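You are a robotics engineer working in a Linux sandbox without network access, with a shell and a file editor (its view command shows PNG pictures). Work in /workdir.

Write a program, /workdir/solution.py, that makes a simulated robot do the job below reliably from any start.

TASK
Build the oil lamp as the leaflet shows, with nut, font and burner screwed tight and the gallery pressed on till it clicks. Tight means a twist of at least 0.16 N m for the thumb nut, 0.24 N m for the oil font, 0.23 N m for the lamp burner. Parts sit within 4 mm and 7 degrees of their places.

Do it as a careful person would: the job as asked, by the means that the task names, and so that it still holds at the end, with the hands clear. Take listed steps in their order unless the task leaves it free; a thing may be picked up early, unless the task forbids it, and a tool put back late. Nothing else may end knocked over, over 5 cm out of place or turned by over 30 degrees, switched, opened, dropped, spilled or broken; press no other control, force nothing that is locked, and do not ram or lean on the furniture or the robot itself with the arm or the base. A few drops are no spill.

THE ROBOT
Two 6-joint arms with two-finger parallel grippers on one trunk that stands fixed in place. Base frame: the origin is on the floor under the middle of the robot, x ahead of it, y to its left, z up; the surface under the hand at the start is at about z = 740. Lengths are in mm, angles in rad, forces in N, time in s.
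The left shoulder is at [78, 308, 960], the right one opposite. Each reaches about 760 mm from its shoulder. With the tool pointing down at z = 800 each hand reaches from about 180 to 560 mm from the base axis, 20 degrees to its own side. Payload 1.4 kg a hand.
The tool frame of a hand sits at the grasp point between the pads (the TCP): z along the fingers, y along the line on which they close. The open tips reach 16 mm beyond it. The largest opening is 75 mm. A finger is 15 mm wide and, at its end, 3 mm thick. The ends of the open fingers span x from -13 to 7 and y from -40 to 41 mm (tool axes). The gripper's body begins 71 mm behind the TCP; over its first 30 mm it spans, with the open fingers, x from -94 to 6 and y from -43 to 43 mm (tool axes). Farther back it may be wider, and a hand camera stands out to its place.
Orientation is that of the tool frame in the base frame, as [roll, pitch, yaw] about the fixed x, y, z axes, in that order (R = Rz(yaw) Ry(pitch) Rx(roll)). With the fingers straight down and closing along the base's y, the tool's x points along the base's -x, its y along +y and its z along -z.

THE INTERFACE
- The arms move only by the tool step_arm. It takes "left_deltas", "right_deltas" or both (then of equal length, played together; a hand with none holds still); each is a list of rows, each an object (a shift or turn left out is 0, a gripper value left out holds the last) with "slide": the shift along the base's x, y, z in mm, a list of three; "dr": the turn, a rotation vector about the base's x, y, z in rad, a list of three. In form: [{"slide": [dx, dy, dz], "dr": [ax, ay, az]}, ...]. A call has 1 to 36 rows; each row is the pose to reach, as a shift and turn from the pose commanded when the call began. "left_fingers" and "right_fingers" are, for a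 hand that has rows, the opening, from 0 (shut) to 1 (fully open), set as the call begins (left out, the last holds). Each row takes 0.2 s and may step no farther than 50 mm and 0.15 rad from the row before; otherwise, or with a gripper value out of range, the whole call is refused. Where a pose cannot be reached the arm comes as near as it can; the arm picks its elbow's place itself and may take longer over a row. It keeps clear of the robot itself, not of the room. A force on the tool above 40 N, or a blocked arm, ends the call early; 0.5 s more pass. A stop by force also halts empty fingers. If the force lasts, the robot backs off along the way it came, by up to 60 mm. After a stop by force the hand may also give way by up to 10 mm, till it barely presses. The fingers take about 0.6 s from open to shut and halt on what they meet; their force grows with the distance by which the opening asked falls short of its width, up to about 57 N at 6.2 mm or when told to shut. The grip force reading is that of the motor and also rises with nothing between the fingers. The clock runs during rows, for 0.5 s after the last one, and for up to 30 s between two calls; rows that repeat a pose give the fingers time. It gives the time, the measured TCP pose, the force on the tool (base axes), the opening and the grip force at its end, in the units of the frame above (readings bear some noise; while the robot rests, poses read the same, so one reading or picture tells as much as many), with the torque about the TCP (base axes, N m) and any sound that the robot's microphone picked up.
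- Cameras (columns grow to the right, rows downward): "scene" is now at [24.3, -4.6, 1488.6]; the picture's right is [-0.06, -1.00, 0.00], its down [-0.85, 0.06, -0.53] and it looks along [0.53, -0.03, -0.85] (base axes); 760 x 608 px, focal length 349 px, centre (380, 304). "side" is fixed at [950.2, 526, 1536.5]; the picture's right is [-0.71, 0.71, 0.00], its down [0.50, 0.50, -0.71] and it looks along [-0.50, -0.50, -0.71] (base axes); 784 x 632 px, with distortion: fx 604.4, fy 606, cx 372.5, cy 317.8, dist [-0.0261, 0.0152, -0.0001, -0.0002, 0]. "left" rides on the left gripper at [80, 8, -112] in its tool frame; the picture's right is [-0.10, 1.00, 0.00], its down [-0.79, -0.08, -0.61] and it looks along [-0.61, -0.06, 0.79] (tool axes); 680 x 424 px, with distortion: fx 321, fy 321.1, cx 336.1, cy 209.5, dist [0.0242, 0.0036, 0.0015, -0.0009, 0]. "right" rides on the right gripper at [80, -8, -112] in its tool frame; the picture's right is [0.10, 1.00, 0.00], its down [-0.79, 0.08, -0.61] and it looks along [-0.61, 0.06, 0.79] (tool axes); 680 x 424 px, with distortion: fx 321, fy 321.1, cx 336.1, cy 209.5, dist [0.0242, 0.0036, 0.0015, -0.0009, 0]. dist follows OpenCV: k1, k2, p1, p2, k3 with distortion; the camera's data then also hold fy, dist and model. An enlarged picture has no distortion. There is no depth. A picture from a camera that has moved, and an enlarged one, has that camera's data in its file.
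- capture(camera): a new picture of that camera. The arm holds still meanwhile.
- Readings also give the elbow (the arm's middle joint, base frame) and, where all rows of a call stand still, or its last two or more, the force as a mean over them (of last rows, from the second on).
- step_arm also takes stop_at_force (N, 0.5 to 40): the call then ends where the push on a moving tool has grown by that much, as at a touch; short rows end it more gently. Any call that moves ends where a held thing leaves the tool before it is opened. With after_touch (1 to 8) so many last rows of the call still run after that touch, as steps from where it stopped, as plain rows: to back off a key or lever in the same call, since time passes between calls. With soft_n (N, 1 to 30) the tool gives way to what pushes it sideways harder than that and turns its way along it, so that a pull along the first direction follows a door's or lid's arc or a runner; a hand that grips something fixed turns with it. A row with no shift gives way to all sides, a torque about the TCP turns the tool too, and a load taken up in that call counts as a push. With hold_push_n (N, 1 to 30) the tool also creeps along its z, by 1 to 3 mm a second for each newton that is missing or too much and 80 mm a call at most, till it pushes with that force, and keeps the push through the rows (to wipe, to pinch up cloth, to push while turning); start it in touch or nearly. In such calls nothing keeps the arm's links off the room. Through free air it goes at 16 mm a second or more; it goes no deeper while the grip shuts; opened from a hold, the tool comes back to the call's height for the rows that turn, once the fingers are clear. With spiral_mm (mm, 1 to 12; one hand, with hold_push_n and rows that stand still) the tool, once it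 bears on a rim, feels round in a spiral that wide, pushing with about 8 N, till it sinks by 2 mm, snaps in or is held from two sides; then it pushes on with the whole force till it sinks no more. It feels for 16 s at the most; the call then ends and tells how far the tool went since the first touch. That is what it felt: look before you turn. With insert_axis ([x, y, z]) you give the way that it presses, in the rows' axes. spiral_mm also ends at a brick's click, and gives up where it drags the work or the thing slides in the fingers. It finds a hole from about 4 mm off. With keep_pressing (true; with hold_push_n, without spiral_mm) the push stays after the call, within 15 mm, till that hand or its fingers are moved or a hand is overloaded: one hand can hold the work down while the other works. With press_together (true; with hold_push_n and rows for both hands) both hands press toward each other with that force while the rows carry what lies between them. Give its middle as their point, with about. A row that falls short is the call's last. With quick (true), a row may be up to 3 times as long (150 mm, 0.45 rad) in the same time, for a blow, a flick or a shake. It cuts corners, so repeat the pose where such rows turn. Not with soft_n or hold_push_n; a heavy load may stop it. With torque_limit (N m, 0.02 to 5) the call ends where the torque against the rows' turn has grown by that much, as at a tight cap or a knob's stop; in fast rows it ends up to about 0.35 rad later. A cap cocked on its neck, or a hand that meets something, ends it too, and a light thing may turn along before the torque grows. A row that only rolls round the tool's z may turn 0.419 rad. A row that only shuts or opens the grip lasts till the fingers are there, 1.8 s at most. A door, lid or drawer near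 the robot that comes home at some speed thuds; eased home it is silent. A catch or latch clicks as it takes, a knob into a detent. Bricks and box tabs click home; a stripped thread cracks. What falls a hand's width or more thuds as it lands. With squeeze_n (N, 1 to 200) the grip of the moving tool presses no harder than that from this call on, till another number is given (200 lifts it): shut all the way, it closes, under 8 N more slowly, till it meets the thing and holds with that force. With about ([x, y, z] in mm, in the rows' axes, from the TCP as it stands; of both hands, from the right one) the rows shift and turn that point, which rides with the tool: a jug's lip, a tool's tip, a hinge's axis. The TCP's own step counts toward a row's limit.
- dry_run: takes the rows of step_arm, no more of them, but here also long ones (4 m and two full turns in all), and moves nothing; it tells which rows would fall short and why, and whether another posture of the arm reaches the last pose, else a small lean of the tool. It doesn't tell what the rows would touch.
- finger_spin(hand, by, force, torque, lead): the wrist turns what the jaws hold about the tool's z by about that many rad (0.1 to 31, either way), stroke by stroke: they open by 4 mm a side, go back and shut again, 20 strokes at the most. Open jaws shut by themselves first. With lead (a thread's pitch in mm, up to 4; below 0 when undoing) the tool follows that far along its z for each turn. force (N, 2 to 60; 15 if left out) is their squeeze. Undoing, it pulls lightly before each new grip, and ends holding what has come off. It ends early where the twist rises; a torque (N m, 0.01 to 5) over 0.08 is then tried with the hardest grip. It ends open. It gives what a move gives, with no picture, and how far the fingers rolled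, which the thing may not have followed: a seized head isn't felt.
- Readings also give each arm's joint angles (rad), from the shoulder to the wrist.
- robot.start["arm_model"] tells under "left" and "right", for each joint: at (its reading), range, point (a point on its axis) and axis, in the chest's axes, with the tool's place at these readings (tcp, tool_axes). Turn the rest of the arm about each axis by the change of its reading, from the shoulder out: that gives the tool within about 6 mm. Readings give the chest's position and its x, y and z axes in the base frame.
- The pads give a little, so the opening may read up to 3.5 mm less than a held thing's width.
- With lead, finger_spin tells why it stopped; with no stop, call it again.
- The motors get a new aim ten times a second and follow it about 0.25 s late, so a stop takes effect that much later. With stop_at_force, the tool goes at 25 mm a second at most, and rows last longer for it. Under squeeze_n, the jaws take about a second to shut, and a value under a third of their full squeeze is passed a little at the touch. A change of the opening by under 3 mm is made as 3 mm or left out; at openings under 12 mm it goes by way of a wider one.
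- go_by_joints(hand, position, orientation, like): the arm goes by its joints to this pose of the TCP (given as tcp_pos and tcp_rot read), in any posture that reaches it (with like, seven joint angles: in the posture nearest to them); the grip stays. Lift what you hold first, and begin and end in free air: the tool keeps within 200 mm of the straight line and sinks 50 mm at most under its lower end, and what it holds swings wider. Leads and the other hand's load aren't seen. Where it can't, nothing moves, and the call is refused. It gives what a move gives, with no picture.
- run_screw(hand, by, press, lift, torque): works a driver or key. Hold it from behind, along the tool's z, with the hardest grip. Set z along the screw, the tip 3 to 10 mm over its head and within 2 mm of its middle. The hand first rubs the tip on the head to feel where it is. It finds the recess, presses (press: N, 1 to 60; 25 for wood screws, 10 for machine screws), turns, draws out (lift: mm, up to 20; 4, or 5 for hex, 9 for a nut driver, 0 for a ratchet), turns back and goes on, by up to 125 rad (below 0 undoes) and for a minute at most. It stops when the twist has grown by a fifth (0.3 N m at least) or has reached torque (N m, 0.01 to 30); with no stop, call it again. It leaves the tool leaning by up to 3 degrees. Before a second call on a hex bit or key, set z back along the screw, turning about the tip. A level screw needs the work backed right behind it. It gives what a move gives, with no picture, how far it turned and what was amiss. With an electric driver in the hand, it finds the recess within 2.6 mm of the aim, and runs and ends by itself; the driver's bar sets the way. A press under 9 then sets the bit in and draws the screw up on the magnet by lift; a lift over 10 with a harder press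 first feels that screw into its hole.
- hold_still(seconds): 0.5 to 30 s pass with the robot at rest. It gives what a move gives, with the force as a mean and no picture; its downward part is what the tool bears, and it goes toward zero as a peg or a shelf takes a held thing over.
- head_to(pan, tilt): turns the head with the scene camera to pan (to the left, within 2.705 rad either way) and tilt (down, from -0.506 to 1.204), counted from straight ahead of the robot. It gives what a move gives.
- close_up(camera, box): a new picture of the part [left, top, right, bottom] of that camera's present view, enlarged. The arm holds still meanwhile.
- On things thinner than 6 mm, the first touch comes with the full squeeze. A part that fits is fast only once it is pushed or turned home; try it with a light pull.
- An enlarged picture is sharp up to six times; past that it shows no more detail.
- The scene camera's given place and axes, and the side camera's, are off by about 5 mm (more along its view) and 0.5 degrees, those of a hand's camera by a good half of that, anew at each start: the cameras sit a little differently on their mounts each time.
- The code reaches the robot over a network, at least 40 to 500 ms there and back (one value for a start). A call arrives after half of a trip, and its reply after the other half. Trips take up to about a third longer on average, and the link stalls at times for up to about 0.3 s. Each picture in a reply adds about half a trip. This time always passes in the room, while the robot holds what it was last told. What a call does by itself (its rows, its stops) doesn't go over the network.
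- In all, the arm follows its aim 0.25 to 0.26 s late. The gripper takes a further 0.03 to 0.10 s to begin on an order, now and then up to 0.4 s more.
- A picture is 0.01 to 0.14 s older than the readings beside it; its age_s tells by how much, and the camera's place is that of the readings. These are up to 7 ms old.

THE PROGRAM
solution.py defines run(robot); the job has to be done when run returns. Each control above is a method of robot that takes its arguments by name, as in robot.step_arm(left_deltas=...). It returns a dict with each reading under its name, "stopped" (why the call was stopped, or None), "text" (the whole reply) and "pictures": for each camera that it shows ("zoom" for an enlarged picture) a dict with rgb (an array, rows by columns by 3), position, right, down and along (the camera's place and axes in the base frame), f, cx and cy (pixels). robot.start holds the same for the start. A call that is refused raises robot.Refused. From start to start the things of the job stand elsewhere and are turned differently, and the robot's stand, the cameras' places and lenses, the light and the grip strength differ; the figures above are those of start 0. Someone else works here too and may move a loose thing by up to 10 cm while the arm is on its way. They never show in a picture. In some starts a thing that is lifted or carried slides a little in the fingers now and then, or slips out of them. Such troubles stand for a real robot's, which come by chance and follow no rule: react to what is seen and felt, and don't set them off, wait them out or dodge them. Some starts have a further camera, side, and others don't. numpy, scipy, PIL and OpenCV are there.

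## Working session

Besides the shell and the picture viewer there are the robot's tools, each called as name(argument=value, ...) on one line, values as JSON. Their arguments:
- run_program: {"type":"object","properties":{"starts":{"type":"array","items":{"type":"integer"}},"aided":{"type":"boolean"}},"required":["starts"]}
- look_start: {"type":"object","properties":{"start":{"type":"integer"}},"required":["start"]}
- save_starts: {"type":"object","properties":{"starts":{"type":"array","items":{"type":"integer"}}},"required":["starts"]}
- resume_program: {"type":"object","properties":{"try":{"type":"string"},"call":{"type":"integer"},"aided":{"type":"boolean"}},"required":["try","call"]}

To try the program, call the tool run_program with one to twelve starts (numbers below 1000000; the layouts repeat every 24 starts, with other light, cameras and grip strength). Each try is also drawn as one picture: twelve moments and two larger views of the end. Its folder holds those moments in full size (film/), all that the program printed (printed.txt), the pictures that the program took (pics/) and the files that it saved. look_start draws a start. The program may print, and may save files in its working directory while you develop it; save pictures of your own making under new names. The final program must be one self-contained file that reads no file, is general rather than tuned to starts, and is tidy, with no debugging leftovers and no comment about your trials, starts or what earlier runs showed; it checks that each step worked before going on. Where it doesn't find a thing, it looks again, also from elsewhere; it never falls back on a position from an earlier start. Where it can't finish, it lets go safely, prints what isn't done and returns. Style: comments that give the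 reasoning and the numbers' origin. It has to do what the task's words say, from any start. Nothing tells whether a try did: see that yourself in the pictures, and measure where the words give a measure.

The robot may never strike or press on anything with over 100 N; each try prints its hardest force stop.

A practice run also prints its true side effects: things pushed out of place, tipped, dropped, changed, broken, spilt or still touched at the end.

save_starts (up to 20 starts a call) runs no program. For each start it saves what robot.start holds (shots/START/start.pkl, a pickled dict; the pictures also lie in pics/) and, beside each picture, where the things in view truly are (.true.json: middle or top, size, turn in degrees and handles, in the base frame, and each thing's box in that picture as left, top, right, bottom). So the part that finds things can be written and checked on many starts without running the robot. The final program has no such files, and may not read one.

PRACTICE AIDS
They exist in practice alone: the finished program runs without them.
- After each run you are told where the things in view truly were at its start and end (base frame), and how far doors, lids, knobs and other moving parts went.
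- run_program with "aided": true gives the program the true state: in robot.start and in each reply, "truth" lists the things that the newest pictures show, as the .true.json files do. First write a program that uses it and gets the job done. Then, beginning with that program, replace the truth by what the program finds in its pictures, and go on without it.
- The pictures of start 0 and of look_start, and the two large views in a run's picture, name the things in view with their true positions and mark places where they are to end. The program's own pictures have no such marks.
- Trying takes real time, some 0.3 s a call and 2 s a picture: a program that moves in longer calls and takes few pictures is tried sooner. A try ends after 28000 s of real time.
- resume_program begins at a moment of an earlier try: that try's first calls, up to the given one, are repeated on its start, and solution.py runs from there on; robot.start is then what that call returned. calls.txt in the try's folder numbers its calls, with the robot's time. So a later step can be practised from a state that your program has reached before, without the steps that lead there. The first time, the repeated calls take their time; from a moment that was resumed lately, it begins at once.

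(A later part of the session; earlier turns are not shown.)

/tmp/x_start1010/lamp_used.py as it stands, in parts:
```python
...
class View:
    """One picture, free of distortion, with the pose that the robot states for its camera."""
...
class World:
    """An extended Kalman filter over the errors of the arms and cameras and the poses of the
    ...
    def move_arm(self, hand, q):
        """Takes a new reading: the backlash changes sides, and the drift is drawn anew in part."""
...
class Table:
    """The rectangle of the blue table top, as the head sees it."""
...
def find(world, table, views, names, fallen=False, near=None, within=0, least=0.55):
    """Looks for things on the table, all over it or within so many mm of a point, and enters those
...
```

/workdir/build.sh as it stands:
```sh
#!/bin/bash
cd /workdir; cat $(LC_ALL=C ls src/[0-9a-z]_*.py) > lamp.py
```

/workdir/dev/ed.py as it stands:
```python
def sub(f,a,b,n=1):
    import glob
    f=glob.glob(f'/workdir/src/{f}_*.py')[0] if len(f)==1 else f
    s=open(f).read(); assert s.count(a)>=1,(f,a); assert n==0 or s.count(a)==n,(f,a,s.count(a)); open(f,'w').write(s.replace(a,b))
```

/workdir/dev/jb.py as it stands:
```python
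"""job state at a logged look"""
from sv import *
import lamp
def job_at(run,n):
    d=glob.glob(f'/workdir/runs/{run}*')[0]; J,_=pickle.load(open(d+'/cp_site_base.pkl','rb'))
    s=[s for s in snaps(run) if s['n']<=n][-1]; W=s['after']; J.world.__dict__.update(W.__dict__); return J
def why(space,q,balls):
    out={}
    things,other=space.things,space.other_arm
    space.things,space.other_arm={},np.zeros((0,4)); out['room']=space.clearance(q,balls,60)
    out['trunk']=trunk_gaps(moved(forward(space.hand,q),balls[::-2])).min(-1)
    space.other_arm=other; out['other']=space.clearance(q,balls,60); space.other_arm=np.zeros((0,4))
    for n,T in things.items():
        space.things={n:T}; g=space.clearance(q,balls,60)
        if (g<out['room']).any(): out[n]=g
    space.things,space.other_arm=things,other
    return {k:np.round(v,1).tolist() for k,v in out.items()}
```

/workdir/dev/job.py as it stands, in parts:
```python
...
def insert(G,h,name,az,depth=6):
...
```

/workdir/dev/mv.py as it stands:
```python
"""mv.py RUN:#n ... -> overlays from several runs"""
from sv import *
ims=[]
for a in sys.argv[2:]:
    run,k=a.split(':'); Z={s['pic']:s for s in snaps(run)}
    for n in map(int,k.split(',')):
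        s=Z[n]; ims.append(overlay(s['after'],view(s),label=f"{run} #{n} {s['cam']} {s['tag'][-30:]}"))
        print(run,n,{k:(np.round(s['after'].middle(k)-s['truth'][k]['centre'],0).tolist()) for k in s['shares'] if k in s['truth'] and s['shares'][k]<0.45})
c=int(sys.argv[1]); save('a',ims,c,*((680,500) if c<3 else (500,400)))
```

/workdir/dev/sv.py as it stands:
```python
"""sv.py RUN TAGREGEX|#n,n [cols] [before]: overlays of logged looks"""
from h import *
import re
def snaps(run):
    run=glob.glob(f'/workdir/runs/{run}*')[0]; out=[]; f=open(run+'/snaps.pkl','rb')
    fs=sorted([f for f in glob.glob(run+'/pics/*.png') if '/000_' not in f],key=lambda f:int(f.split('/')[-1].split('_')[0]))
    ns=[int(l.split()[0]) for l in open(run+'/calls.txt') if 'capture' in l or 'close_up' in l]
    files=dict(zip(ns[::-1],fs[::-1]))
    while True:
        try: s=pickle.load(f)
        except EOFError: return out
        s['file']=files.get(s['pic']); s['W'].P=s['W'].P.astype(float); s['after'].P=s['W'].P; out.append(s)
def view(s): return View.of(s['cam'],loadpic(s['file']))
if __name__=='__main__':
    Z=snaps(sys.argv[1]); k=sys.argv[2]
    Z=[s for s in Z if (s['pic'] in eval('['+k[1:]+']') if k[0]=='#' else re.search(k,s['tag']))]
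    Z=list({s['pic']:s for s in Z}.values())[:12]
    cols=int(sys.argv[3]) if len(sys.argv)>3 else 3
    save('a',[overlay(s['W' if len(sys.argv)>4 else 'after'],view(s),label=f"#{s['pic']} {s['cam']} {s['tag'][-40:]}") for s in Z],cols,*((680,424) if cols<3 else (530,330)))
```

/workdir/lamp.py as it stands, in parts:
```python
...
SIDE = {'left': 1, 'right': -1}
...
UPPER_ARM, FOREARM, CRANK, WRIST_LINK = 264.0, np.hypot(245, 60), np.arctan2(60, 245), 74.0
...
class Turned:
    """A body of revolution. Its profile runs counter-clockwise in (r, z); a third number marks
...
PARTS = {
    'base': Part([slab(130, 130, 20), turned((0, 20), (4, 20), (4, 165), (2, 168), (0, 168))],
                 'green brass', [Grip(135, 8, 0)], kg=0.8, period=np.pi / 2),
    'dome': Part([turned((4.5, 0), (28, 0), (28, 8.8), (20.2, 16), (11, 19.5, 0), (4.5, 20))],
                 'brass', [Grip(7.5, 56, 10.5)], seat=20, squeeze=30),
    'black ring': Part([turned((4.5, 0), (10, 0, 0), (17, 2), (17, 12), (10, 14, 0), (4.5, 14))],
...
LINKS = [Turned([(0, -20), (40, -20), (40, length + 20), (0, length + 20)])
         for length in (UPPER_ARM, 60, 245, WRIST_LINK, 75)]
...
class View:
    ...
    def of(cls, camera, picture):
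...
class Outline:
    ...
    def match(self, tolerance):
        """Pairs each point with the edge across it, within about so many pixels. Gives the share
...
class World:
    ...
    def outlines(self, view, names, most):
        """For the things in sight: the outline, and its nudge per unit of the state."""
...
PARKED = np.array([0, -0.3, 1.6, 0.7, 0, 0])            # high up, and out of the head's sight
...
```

View /workdir/pics/a.png

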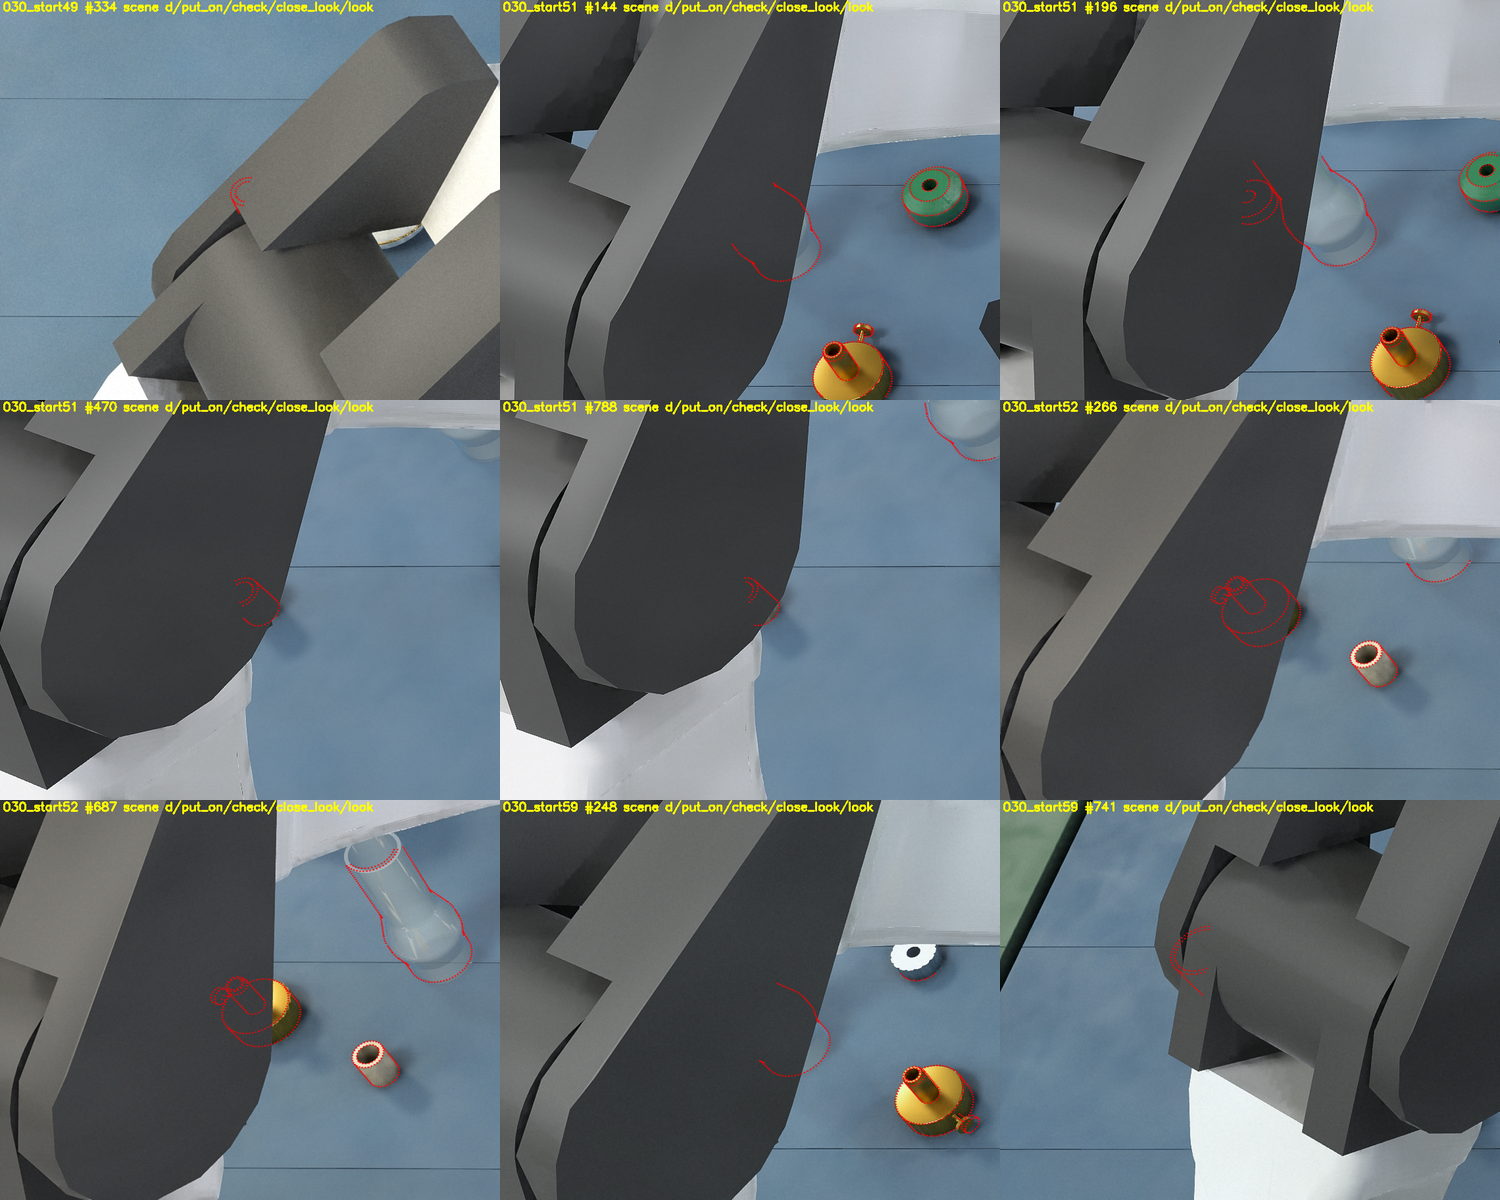

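```bash
cd /workdir/dev; cat > t6.py <<'EOF'
from sv import *
import lamp
cases={'030_start49':[334],'030_start51':[144,196,470,788],'030_start52':[266,687],'030_start59':[248,426,741],'030_start1013':[107,441,572],'030_start1017':[234,427,504],'030_start1010':[201,230]}
D=[]
for run,ns in cases.items():
    Z={s['pic']:s for s in snaps(run) if s['pic'] in ns}
    D+=[(run,Z[n],view(Z[n])) for n in ns]
for r,e in ((40,20),(48,35),(54,40),(60,45)):
    lamp.LINKS[:]=[Turned([(0,-e),(r,-e),(r,L+e),(0,L+e)]) for L in (UPPER_ARM,60)]+[Turned([(0,-20),(40,-20),(40,L+20),(0,L+20)]) for L in (245,WRIST_LINK,75)]
    out=[]
    for run,s,v in D:
        n=min(s['shares'],key=s['shares'].get); o=s['W'].outlines(v,[n],150)
        out.append(f"{s['pic']}:{len(o[n][0])}/{o[n][0].match(1.3)[0]:.2f}" if o else '-')
    print(r,e,*out)
EOF
python t6.py; for s in 49 51 52 54 56 59 1013 1017; do grep "LOOK.*finish" ../runs/030_start$s/log.txt | cut -c1-250; done
```

```text
40 20 334:44/0.14 144:53/0.40 196:62/0.11 470:67/0.19 788:50/0.30 266:216/0.23 687:217/0.23 248:40/0.30 426:35/0.31 741:37/0.08 107:52/0.00 441:62/0.23 572:54/0.31 234:67/0.16 427:113/0.35 504:21/0.29 201:74/0.22 230:40/0.30
48 35 - 144:42/0.43 - - - 266:113/0.25 687:201/0.24 248:22/0.32 426:19/0.42 - 107:52/0.00 - - 234:29/0.17 427:85/0.42 504:21/0.29 201:52/0.27 -
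54 40 - 144:28/0.57 - - - 266:56/0.39 687:94/0.37 - - - 107:52/0.00 - - - 427:50/0.56 504:21/0.29 201:20/0.55 -
60 45 - - - - - - 687:48/0.58 - - - 107:52/0.00 - - - 427:16/0.75 504:21/0.29 - -
1468  2287 LOOK#1468 scene finish/look leafl:1.00 block:0.96 base:0.87 dome:0.89 black:1.00 stem:0.94 brass:1.00 bead:0.60 cup:0.96 holde:0.89 chimn:0.96 shade:0.52 crown:0.42 | max move (3.5, 'stem')
1501  1882 LOOK#1501 scene finish/look leafl:0.99 base:0.82 dome:0.86 black:0.97 stem:0.96 bead:0.83 cup:0.97 holde:0.74 galle:0.35 chimn:0.81 shade:0.64 crown:0.72 | max move (2.2, 'stem')
1446  1904 LOOK#1446 scene finish/look leafl:0.99 base:0.85 dome:0.81 black:0.91 stem:0.96 brass:0.93 bead:0.79 cup:1.00 holde:0.76 galle:0.20 chimn:0.93 shade:0.78 crown:0.71 | max move (0.9, 'crown')
1339  1852 LOOK#1339 scene finish/look leafl:0.99 block:0.87 base:0.70 dome:0.87 black:0.88 stem:0.93 bead:0.81 cup:0.97 holde:0.78 galle:0.18 chimn:0.64 shade:0.77 crown:0.71 | max move (0.9, 'stem')
1321  1786 LOOK#1321 scene finish/look leafl:0.99 base:0.88 block:0.94 dome:0.87 black:0.79 stem:0.96 brass:1.00 bead:0.69 cup:0.90 holde:0.91 chimn:0.97 shade:0.83 crown:0.73 | max move (0.9, 'stem')
1493  2013 LOOK#1493 scene finish/look leafl:1.00 block:0.94 base:0.91 dome:0.88 black:0.97 stem:0.93 bead:0.71 cup:0.98 holde:0.74 galle:0.20 chimn:0.96 shade:0.78 crown:0.70 | max move (0.5, 'stem')
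1702  2251 LOOK#1702 scene finish/look leafl:0.99 base:0.73 dome:0.89 black:0.93 stem:0.98 bead:0.88 holde:0.69 galle:0.21 chimn:0.98 shade:0.78 crown:0.73 | max move (2.0, 'crown')
1865  2258 LOOK#1865 scene finish/look leafl:0.99 block:0.97 base:0.87 dome:0.90 black:0.97 stem:0.93 brass:1.00 bead:0.86 cup:0.86 holde:0.77 chimn:0.96 shade:0.77 crown:0.68 | max move (0.5, 'stem')
```

```bash
cd /workdir; python - <<'EOF'
import sys; sys.path.insert(0,'/workdir/dev')
from ed import sub
sub('2','''LINKS = [Turned([(0, -20), (40, -20), (40, length + 20), (0, length + 20)])
         for length in (UPPER_ARM, 60, 245, WRIST_LINK, 75)]''','''# What the links may hide, taken generously; the elbow has a wide bracket.
LINKS = [Turned([(0, -0.8 * r), (r, -0.8 * r), (r, length + 0.8 * r), (0, length + 0.8 * r)])
         for length, r in ((UPPER_ARM, 62), (60, 62), (245, 44), (WRIST_LINK, 40), (75, 36))]''')
EOF
./build.sh; cd dev; python mv.py 3 030_start1013:107 030_start1017:504,427 030_start52:687 030_start1010:201,230; grep -n "burner" ../runs/030_start1017/log.txt | grep -v LOOK | cut -c1-200 | head -20
```

```text
030_start1013 107 {'burner': [8.0, 80.0, 1.0]}
030_start1017 504 {'burner': [2.0, -3.0, 0.0]}
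030_start1017 427 {'burner': [2.0, -4.0, 0.0]}
030_start52 687 {'burner': [-7.0, 4.0, -0.0]}
030_start1010 201 {'brass ring': [1.0, -5.0, -0.0]}
030_start1010 230 {'nut': [-1.0, -5.0, 0.0]}
98:  86   132 PICK burner right tilt 26 merit 11.7 rise 66 [394.2  57.5 739.7] err [-1.8  4.5  0.5] tilt 0.0/0
103:  90   140 !!!! Trouble: the burner is not where it should be. @ site_base/move_aside/fetch/take/pick/check
124: 102   147 FIND survey ['burner'] {'burner': (0.84, 'err [-2.6  3.9  0.8] tilt 0.0/0')}
127: 105   157 GUESS#105 burner survey/examine [379.4   0.9 760.8] cpu 4 [(0.96, 0, 740.0), (0.91, 0, None), (0.7, 175, None), (0.69, 175, None), (0.67, 118, None), (0.64, 132, None)] true [382.0, -3.
143: 108   164 EXAMINED burner True err [-1.8  3.7  0.8] tilt 0.0/0 [382.0, -3.0, 760.0]
171: 130   188 PICK burner right tilt 32 merit 15.5 rise 66 [379.9   0.8 740. ] err [-2.1  3.8  0.8] tilt 0.0/0
184: 140   202 HELD burner [-0.2  0.  -0. ] [ 0.   0.2 -0.1] err [-1.5  4.1 -0.2] tilt 0.0/0
296: 234   315 !!!! Trouble: the burner is no longer where it was. @ add/put_on/check
322: 250   330 FIND free_hands/set_down/survey ['black ring', 'burner'] {'burner': (0.83, 'err [ 1.8 -3.2  0.8] tilt 0.0/0'), 'black ring': (0.95, 'err [-2.5 -1.  -0. ] tilt 0.0/0')}
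325: 253   346 GUESS#253 burner free_hands/set_down/survey/examine [ 472.8 -357.2  760.8] cpu 4 [(0.91, 0, 740.0), (0.87, 0, None), (0.87, 0, None), (0.86, 0, None), (0.75, 179, None), (0.68, 176, Non
341: 256   354 EXAMINED burner True err [ 1.9 -2.7  0.8] tilt 0.0/0 [471.0, -354.0, 760.0]
558: 427   530 !!!! Trouble: the burner is no longer where it was. @ add/put_on/check
586: 445   547 FIND free_hands/set_down/survey ['bead', 'burner'] {'burner': (0.89, 'err [ 2.2 -2.9  0.8] tilt 0.0/0'), 'bead': (0.91, 'err [-1.9 -2.5  0. ] tilt 0.0/0')}
589: 448   560 GUESS#448 burner free_hands/set_down/survey/examine [ 473.2 -356.9  760.8] cpu 4 [(0.94, 0, 740.0), (0.89, 0, None), (0.89, 0, None), (0.89, 0, None), (0.72, 132, None), (0.63, 134, Non
605: 451   567 EXAMINED burner True err [ 2.1 -4.   0.7] tilt 0.0/0 [471.0, -354.0, 760.0]
706: 504   630 !!!! Trouble: the burner is no longer where it was. @ add/check
727: 516   638 FIND survey ['burner'] {'burner': (0.88, 'err [ 2.1 -3.   0.8] tilt 0.0/0')}
730: 519   648 GUESS#519 burner survey/examine [ 473.1 -357.   760.8] cpu 5 [(0.94, 0, 740.0), (0.89, 0, None), (0.88, 0, None), (0.88, 0, None), (0.73, 177, None), (0.69, 175, None)] true [471.0, -35
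746: 522   657 EXAMINED burner True err [ 1.9 -2.6  0.7] tilt 0.0/0 [471.0, -354.0, 760.0]
1594:1226  1515 PICK burner right tilt 26 merit 11.9 rise 66 [ 473.5 -356.9  739.9] err [ 2.5 -2.9  0.7] tilt 0.0/0
```

View /workdir/pics/a.png

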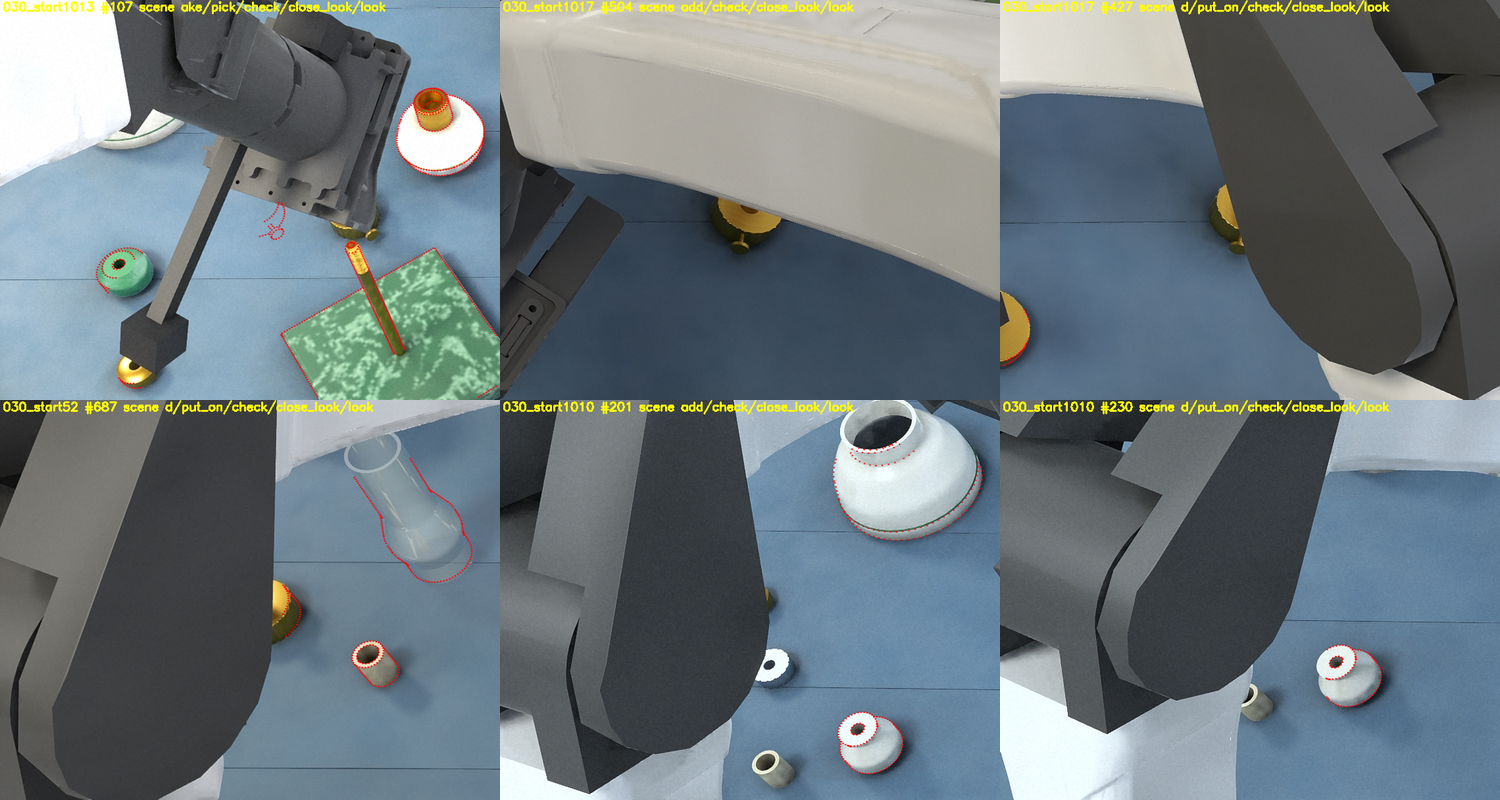

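```bash
cd /workdir/dev; cat > t5.py <<'EOF'
from jb import *
import resource,time,json
for d in sorted(glob.glob('/workdir/runs/030_*/pics/')):
    def V(n,cam):
        j=json.load(open(n[:-4]+'.json')); j['rgb']=cv2.cvtColor(cv2.imread(n),cv2.COLOR_BGR2RGB); return View.of(cam,j)
    fs=[f for f in sorted(glob.glob(d+'???_*.png')) if '/000_' not in f]
    W=World(MOUNT)
    for h in SIDE: W.move_arm(h,PARKED.copy()); W.width[h]=75
    whole=V(fs[0],'scene'); tb=Table(whole)
    find(W,tb,[whole],['leaflet'],least=0.3)
    r=find(W,tb,[V(f,'scene') for f in fs[1:9]],[n for n in PARTS if n!='leaflet'])
    print(d[-16:-6],[n for n in PARTS if n not in W.local],{k:round(float(v),2) for k,v in r.items() if v<0.75},flush=True)
EOF
python t5.py; grep -v "  mv\|LOOK\|settled\|confirm" ../runs/030_start1008/log.txt | cut -c1-260 | head -90
```

```text
_start1008 [] {}
_start1010 [] {'base': 0.68}
_start1013 [] {'shade': 0.74}
_start1015 [] {}
_start1017 [] {'base': 0.71}
_start1018 [] {'chimney': 0.71}
30_start49 [] {'gallery': 0.75}
30_start51 [] {'base': 0.71}
30_start52 [] {}
30_start54 [] {'chimney': 0.67}
30_start56 [] {}
30_start59 [] {}
   0     0 DROPS {'dome': 0, 'black ring': 1, 'nut': 1, 'font': 0, 'holder': 1, 'burner': 0, 'chimney': 0, 'shade': 0}
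   6     9 FIND begin ['leaflet'] {'leaflet': (0.94, '')}
  14     9 ==== DONE begin cpu 9
  44    99 ==== DONE prepare cpu 13
  44    99 PICK black ring left tilt 26 merit 11.9 rise 45 [370.   54.  740.1] err [ 2.  -3.   0.1] tilt 0.0/0
  53   110 HELD black ring [ 0.7 -0.   0.6] [0.  0.2 0.2] err [ 2.2 -2.1  0.1] tilt 0.0/0
  66   126 PICK base left tilt 44 merit 9.8 rise 68 [595.1  62.8 739.2] err [ 2.1 -4.2 -0.8] tilt 0.0/0
  72   135 HELD base [ 0.3 -0.  -1.3] [-0.2  0.2  0. ] err [ 0.3 -2.8 -2.3] tilt 0.3/0
  77   146 ==== DONE site_base cpu 15
  78   146 PICK dome left tilt 26 merit 8.5 rise 47 [487.5 387.2 739.8] err [ 3.5 -0.8 -0.2] tilt 0.0/0
  90   162 HELD dome [0.3 0.  0.1] [ 0.2  0.3 -0.1] err [ 3.8 -0.  -0.1] tilt 0.0/0
  95   170 !!!! Trouble: FORCED drop of dome at [ 29.9 213.4  90.2]. @ add/put_on/bring_near/travel/sweep
 107   176 FIND survey ['dome'] {'dome': (0.94, 'err [ 36.2  35.  -89. ] tilt 180.0/2')}
 110   185 GUESS#110 dome survey/examine [477.2 262.  750. ] cpu 3 [(1.0, 180, 740.0), (0.95, 179, None), (0.95, 179, None), (0.63, 0, None), (0.63, 0, None), (0.58, 69, None)] true [441.0, 227.0, 839.0] 2
 113   193 EXAMINED dome True err [ 36.2  35.  -88.9] tilt 180.0/2 [441.0, 227.0, 839.0]
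 114   193 PICK dome left tilt -132 merit -37.8 rise 45 [477.2 262.1 760.2] err [ 36.2  35.1 -88.8] tilt 180.0/2
 122   205 HELD dome [-1.3  0.   0.6] [ 0.3 -0.   0. ] err [ 3.3 -1.8  0.2] tilt 180.0/180
 142   227 FIND add/fetch/take/move_aside/set_down/survey ['dome'] {'dome': (0.73, 'err [ 17.  -47.2 -19. ] tilt 180.0/84')}
 145   237 GUESS#145 dome add/fetch/take/move_aside/set_down/survey/examine [454.  457.8 750. ] cpu 4 [(1.05, 180, 740.0), (1.0, 179, None), (1.0, 179, None), (1.0, 179, None), (0.72, 0, None), (0.6, 172, None)] true [437.0, 505.0, 769.0] 84
 148   245 EXAMINED dome True err [ 16.8 -46.7 -19. ] tilt 180.0/84 [437.0, 505.0, 769.0]
 148   245 PICK dome left tilt -132 merit -37.5 rise 45 [453.8 458.3 760. ] err [ 16.8 -46.7 -19. ] tilt 180.0/84
 158   261 HELD dome [-1.9  0.  -0.2] [ 0.1 -0.1  0.1] err [ 3.6 -0.5  0.1] tilt 180.0/180
 179   282 FIND add/fetch/take/move_aside/set_down/survey ['dome'] {'dome': (0.95, 'err [3.7 0.3 0. ] tilt 180.0/180')}
 182   291 GUESS#182 dome add/fetch/take/move_aside/set_down/survey/examine [334.7 519.3 750. ] cpu 4 [(0.86, 180, 740.0), (0.84, 179, None), (0.84, 179, None), (0.84, 179, None), (0.61, 0, None), (0.6, 1, None)] true [331.0, 519.0, 750.0] 180
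 185   299 EXAMINED dome True err [ 3.   1.2 -0.1] tilt 180.0/180 [331.0, 519.0, 750.0]
 185   299 PICK dome left tilt -132 merit -33.5 rise 45 [334.  520.2 759.9] err [ 3.   1.2 -0.1] tilt 180.0/180
 196   314 HELD dome [-0.9  0.   0.6] [ 0.1 -0.3 -0.1] err [ 2.7 -0.5  0. ] tilt 180.0/180
 217   336 FIND add/fetch/take/move_aside/set_down/survey ['dome'] {'dome': (0.98, 'err [ 3.4 -1.2  0. ] tilt 180.0/180')}
 220   346 GUESS#220 dome add/fetch/take/move_aside/set_down/survey/examine [450.4 405.8 750. ] cpu 4 [(1.02, 180, 740.0), (0.97, 179, None), (0.97, 179, None), (0.97, 179, None), (0.73, 1, None), (0.72, 0, None)] true [447.0, 407.0, 750.0] 180
 223   354 EXAMINED dome True err [ 3.1 -0.5  0.1] tilt 180.0/180 [447.0, 407.0, 750.0]
 223   354 PICK dome left tilt -132 merit -39.2 rise 45 [450.1 406.5 760.1] err [ 3.1 -0.5  0.1] tilt 180.0/180
 234   367 HELD dome [-2. -0. -0.] [-0.1 -0.6  0.3] err [3.3 0.1 0.1] tilt 180.0/180
 255   388 FIND add/fetch/take/move_aside/set_down/survey ['dome'] {'dome': (0.94, 'err [-24.8  29.6 -19. ] tilt 180.0/84')}
 258   398 GUESS#258 dome add/fetch/take/move_aside/set_down/survey/examine [350.2 516.6 750. ] cpu 4 [(0.95, 180, 740.0), (0.89, 179, None), (0.89, 179, None), (0.88, 179, None), (0.86, 179, None), (0.84, 179, None)] true [375.0, 487.0, 769.0] 84
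 261   406 EXAMINED dome True err [-25.3  30.4 -19.1] tilt 180.0/84 [375.0, 487.0, 769.0]
 261   406 PICK dome left tilt -132 merit -35.4 rise 45 [349.7 517.4 759.9] err [-25.3  30.4 -19.1] tilt 180.0/84
 270   419 HELD dome [-0.9  0.  -0.8] [ 0.1 -0.5 -0.1] err [ 4.1  0.2 -0. ] tilt 180.0/180
 291   441 FIND add/fetch/take/move_aside/set_down/survey ['dome'] {'dome': (0.95, 'err [ 2.8 -1.6  0. ] tilt 180.0/180')}
 294   451 GUESS#294 dome add/fetch/take/move_aside/set_down/survey/examine [433.8 408.4 750. ] cpu 4 [(0.97, 180, 740.0), (0.93, 179, None), (0.93, 179, None), (0.64, 0, None), (0.6, 176, None), (0.54, 83, 740.0)] true [431.0, 410.0, 750.0] 180
 297   459 EXAMINED dome True err [ 2.5 -0.7  0.1] tilt 180.0/180 [431.0, 410.0, 750.0]
 297   459 !!!! Trouble: no hand can get at the dome. @ add/fetch/take
 310   468 PICK dome left tilt -132 merit -32.1 rise 45 [433.8 408.6 760.1] err [ 2.8 -1.4  0.1] tilt 180.0/180
 322   486 HELD dome [-1.   0.  -0.4] [ 0.1 -0.3 -0.1] err [ 2.8 -0.6 -0.1] tilt 180.0/180
 343   508 FIND add/fetch/take/move_aside/set_down/survey ['dome'] {'dome': (0.97, 'err [ 2.7 -1.3  0. ] tilt 180.0/180')}
 346   518 GUESS#346 dome add/fetch/take/move_aside/set_down/survey/examine [391.7 428.7 750. ] cpu 4 [] true [389.0, 430.0, 750.0] 180
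 346   518 EXAMINED dome False  [389.0, 430.0, 750.0]
 348   525 GUESS#348 dome add/fetch/take/move_aside/set_down/survey/hunt [380.2 347.2 746.1] cpu 7 [(1.02, 180, 740.0), (0.98, 179, None), (0.6, 93, 740.0), (0.57, 86, 740.0), (0.53, 7, None), (0.51, 159, None)] true [389.0, 430.0, 750.0] 180
 351   535 GUESS#351 dome add/fetch/take/move_aside/set_down/survey/hunt/examine [391.6 429.3 750. ] cpu 4 [] true [389.0, 430.0, 750.0] 180
 351   535 EXAMINED dome False  [389.0, 430.0, 750.0]
 353   542 GUESS#353 dome add/fetch/take/move_aside/set_down/survey/hunt [304.2 386.6 797. ] cpu 7 [(0.95, 179, None), (0.92, 178, None), (0.82, 105, None), (0.75, 168, None), (0.65, 0, None), (0.64, 166, None)] true [389.0, 430.0, 750.0] 180
 356   552 GUESS#356 dome add/fetch/take/move_aside/set_down/survey/hunt/examine [390.4 428.  752.4] cpu 3 [] true [389.0, 430.0, 750.0] 180
 356   552 EXAMINED dome False  [389.0, 430.0, 750.0]
 358   558 GUESS#358 dome add/fetch/take/move_aside/set_down/survey/hunt [447.9 298.7 747. ] cpu 6 [] true [389.0, 430.0, 750.0] 180
 360   569 FIND add/fetch/take/move_aside/set_down/survey/hunt ['dome'] {'dome': (0.91, 'err [ 2.6 -0.6  0.1] tilt 180.0/180')}
 363   573 GUESS#363 dome add/fetch/take/move_aside/set_down/survey/hunt/examine [391.6 429.4 750.1] cpu 3 [(1.02, 180, 740.0), (0.96, 179, None), (0.96, 179, None), (0.96, 179, None), (0.96, 179, None), (0.65, 0, None)] true [389.0, 430.0, 750.0] 180
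 366   581 EXAMINED dome True err [ 3.  -0.4  0.1] tilt 180.0/180 [389.0, 430.0, 750.0]
 366   581 PICK dome left tilt -132 merit -34.3 rise 45 [392.  429.6 760.1] err [ 3.  -0.4  0.1] tilt 180.0/180
 377   595 HELD dome [-0.   0.  -0.1] [0.  0.  0.1] err [ 4.6 -0.5 -0.1] tilt 180.0/180
 398   617 FIND add/fetch/take/move_aside/set_down/survey ['dome'] {}
 400   633 FIND add/fetch/take/move_aside/set_down/survey/hunt ['dome'] {'dome': (0.94, 'err [ 1.7 -0.1 -0.1] tilt 180.0/180')}
 403   637 GUESS#403 dome add/fetch/take/move_aside/set_down/survey/hunt/examine [443.7 564.9 749.9] cpu 4 [(1.02, 180, 740.0), (0.97, 179, None), (0.97, 179, None), (0.97, 179, None), (0.67, 0, None), (0.67, 0, None)] true [442.0, 565.0, 750.0] 180
 406   645 EXAMINED dome True err [ 2.8 -0.5  0.1] tilt 180.0/180 [442.0, 565.0, 750.0]
 406   645 PICK dome left tilt -132 merit -33.5 rise 45 [444.8 564.5 760.1] err [ 2.8 -0.5  0.1] tilt 180.0/180
 415   656 HELD dome [-0.1 -0.   0.3] [-0.2  0.3  0.2] err [ 4.1 -0.6 -0.1] tilt 180.0/180
 436   679 FIND add/fetch/take/move_aside/set_down/survey ['dome'] {}
 438   697 FIND add/fetch/take/move_aside/set_down/survey/hunt ['dome'] {'dome': (0.94, 'err [ -6.9  41.8 -18.1] tilt 180.0/85')}
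 441   702 GUESS#441 dome add/fetch/take/move_aside/set_down/survey/hunt/examine [448.1 548.8 749.9] cpu 4 [(1.04, 180, 740.0), (0.99, 179, None), (0.99, 179, None), (0.99, 179, None), (0.68, 0, None), (0.67, 0, None)] true [455.0, 507.0, 768.0] 85
 444   711 EXAMINED dome True err [ -5.4  41.8 -17.9] tilt 180.0/85 [455.0, 507.0, 768.0]
 444   711 PICK dome left tilt -132 merit -35.6 rise 45 [449.6 548.8 760.1] err [ -5.4  41.8 -17.9] tilt 180.0/85
 455   724 HELD dome [-1.1 -0.  -0.1] [-0.   0.  -0.1] err [ 3.5 -0.5  0. ] tilt 180.0/180
 476   746 FIND add/fetch/take/move_aside/set_down/survey ['dome'] {'dome': (0.77, 'err [ 3.5 -1.6  0. ] tilt 180.0/180')}
 479   756 GUESS#479 dome add/fetch/take/move_aside/set_down/survey/examine [473.5 453.4 750. ] cpu 4 [(1.03, 180, 740.0), (0.98, 179, None), (0.98, 179, None), (0.74, 0, None), (0.74, 0, None), (0.69, 177, None)] true [470.0, 455.0, 750.0] 180
 482   764 EXAMINED dome True err [ 3.2 -0.6  0. ] tilt 180.0/180 [470.0, 455.0, 750.0]
 482   764 PICK dome left tilt -132 merit -34.7 rise 45 [473.2 454.4 760. ] err [ 3.2 -0.6  0. ] tilt 180.0/180
 485   769 !!!! Trouble: the dome is not where it should be. @ add/fetch/take/move_aside/fetch/take/pick/check
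 497   776 FIND survey ['dome'] {}
 498   776 GUESS#498 dome survey/hunt [380.1 347.2 746.1] cpu 7 [] true [549.0, 509.0, 750.0] 180
 500   800 FIND survey/hunt ['dome'] {}
 503   812 FIND survey/hunt ['dome'] {'dome': (0.95, 'err [ 4.7  1.  -0. ] tilt 180.0/180')}
 507   822 GUESS#507 dome survey/hunt/examine [553.7 510.  750. ] cpu 3 [(1.04, 180, 740.0), (0.99, 179, None), (0.99, 179, None), (0.99, 179, None), (0.73, 0, None), (0.72, 0, None)] true [549.0, 509.0, 750.0] 180
 510   829 EXAMINED dome True err [ 4.2 -1.2 -0.1] tilt 180.0/180 [549.0, 509.0, 750.0]
 511   829 PICK dome left tilt -132 merit -33.2 rise 45 [553.2 507.8 759.9] err [ 4.2 -1.2 -0.1] tilt 180.0/180
 523   844 HELD dome [ 1.5 -0.1 -0. ] [-0.2  0.5  0.2] err [ 3.4 -0.4 -0.2] tilt 180.0/180
 544   866 FIND add/fetch/take/move_aside/set_down/survey ['dome'] {'dome': (0.98, 'err [-11.6  36.7 -18. ] tilt 180.0/85')}
 547   876 GUESS#547 dome add/fetch/take/move_aside/set_down/survey/examine [384.4 541.7 750. ] cpu 4 [] true [396.0, 505.0, 768.0] 85
 547   876 EXAMINED dome False  [396.0, 505.0, 768.0]
 549   884 FIND add/fetch/take/move_aside/set_down/survey/hunt ['dome'] {'dome': (0.92, 'err [-12.5  37.1 -18. ] tilt 180.0/85')}
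 552   888 GUESS#552 dome add/fetch/take/move_aside/set_down/survey/hunt/examine [383.5 542.1 750. ] cpu 3 [(1.04, 180, 740.0), (0.99, 179, None), (0.99, 179, None), (0.99, 179, None), (0.69, 0, None), (0.69, 0, None)] true [396.0, 505.0, 768.0] 85
 555   896 EXAMINED dome True err [-11.2  37.1 -17.9] tilt 180.0/85 [396.0, 505.0, 768.0]
 555   896 PICK dome left tilt -132 merit -29.5 rise 45 [384.8 542.1 760.1] err [-11.2  37.1 -17.9] tilt 180.0/85
```

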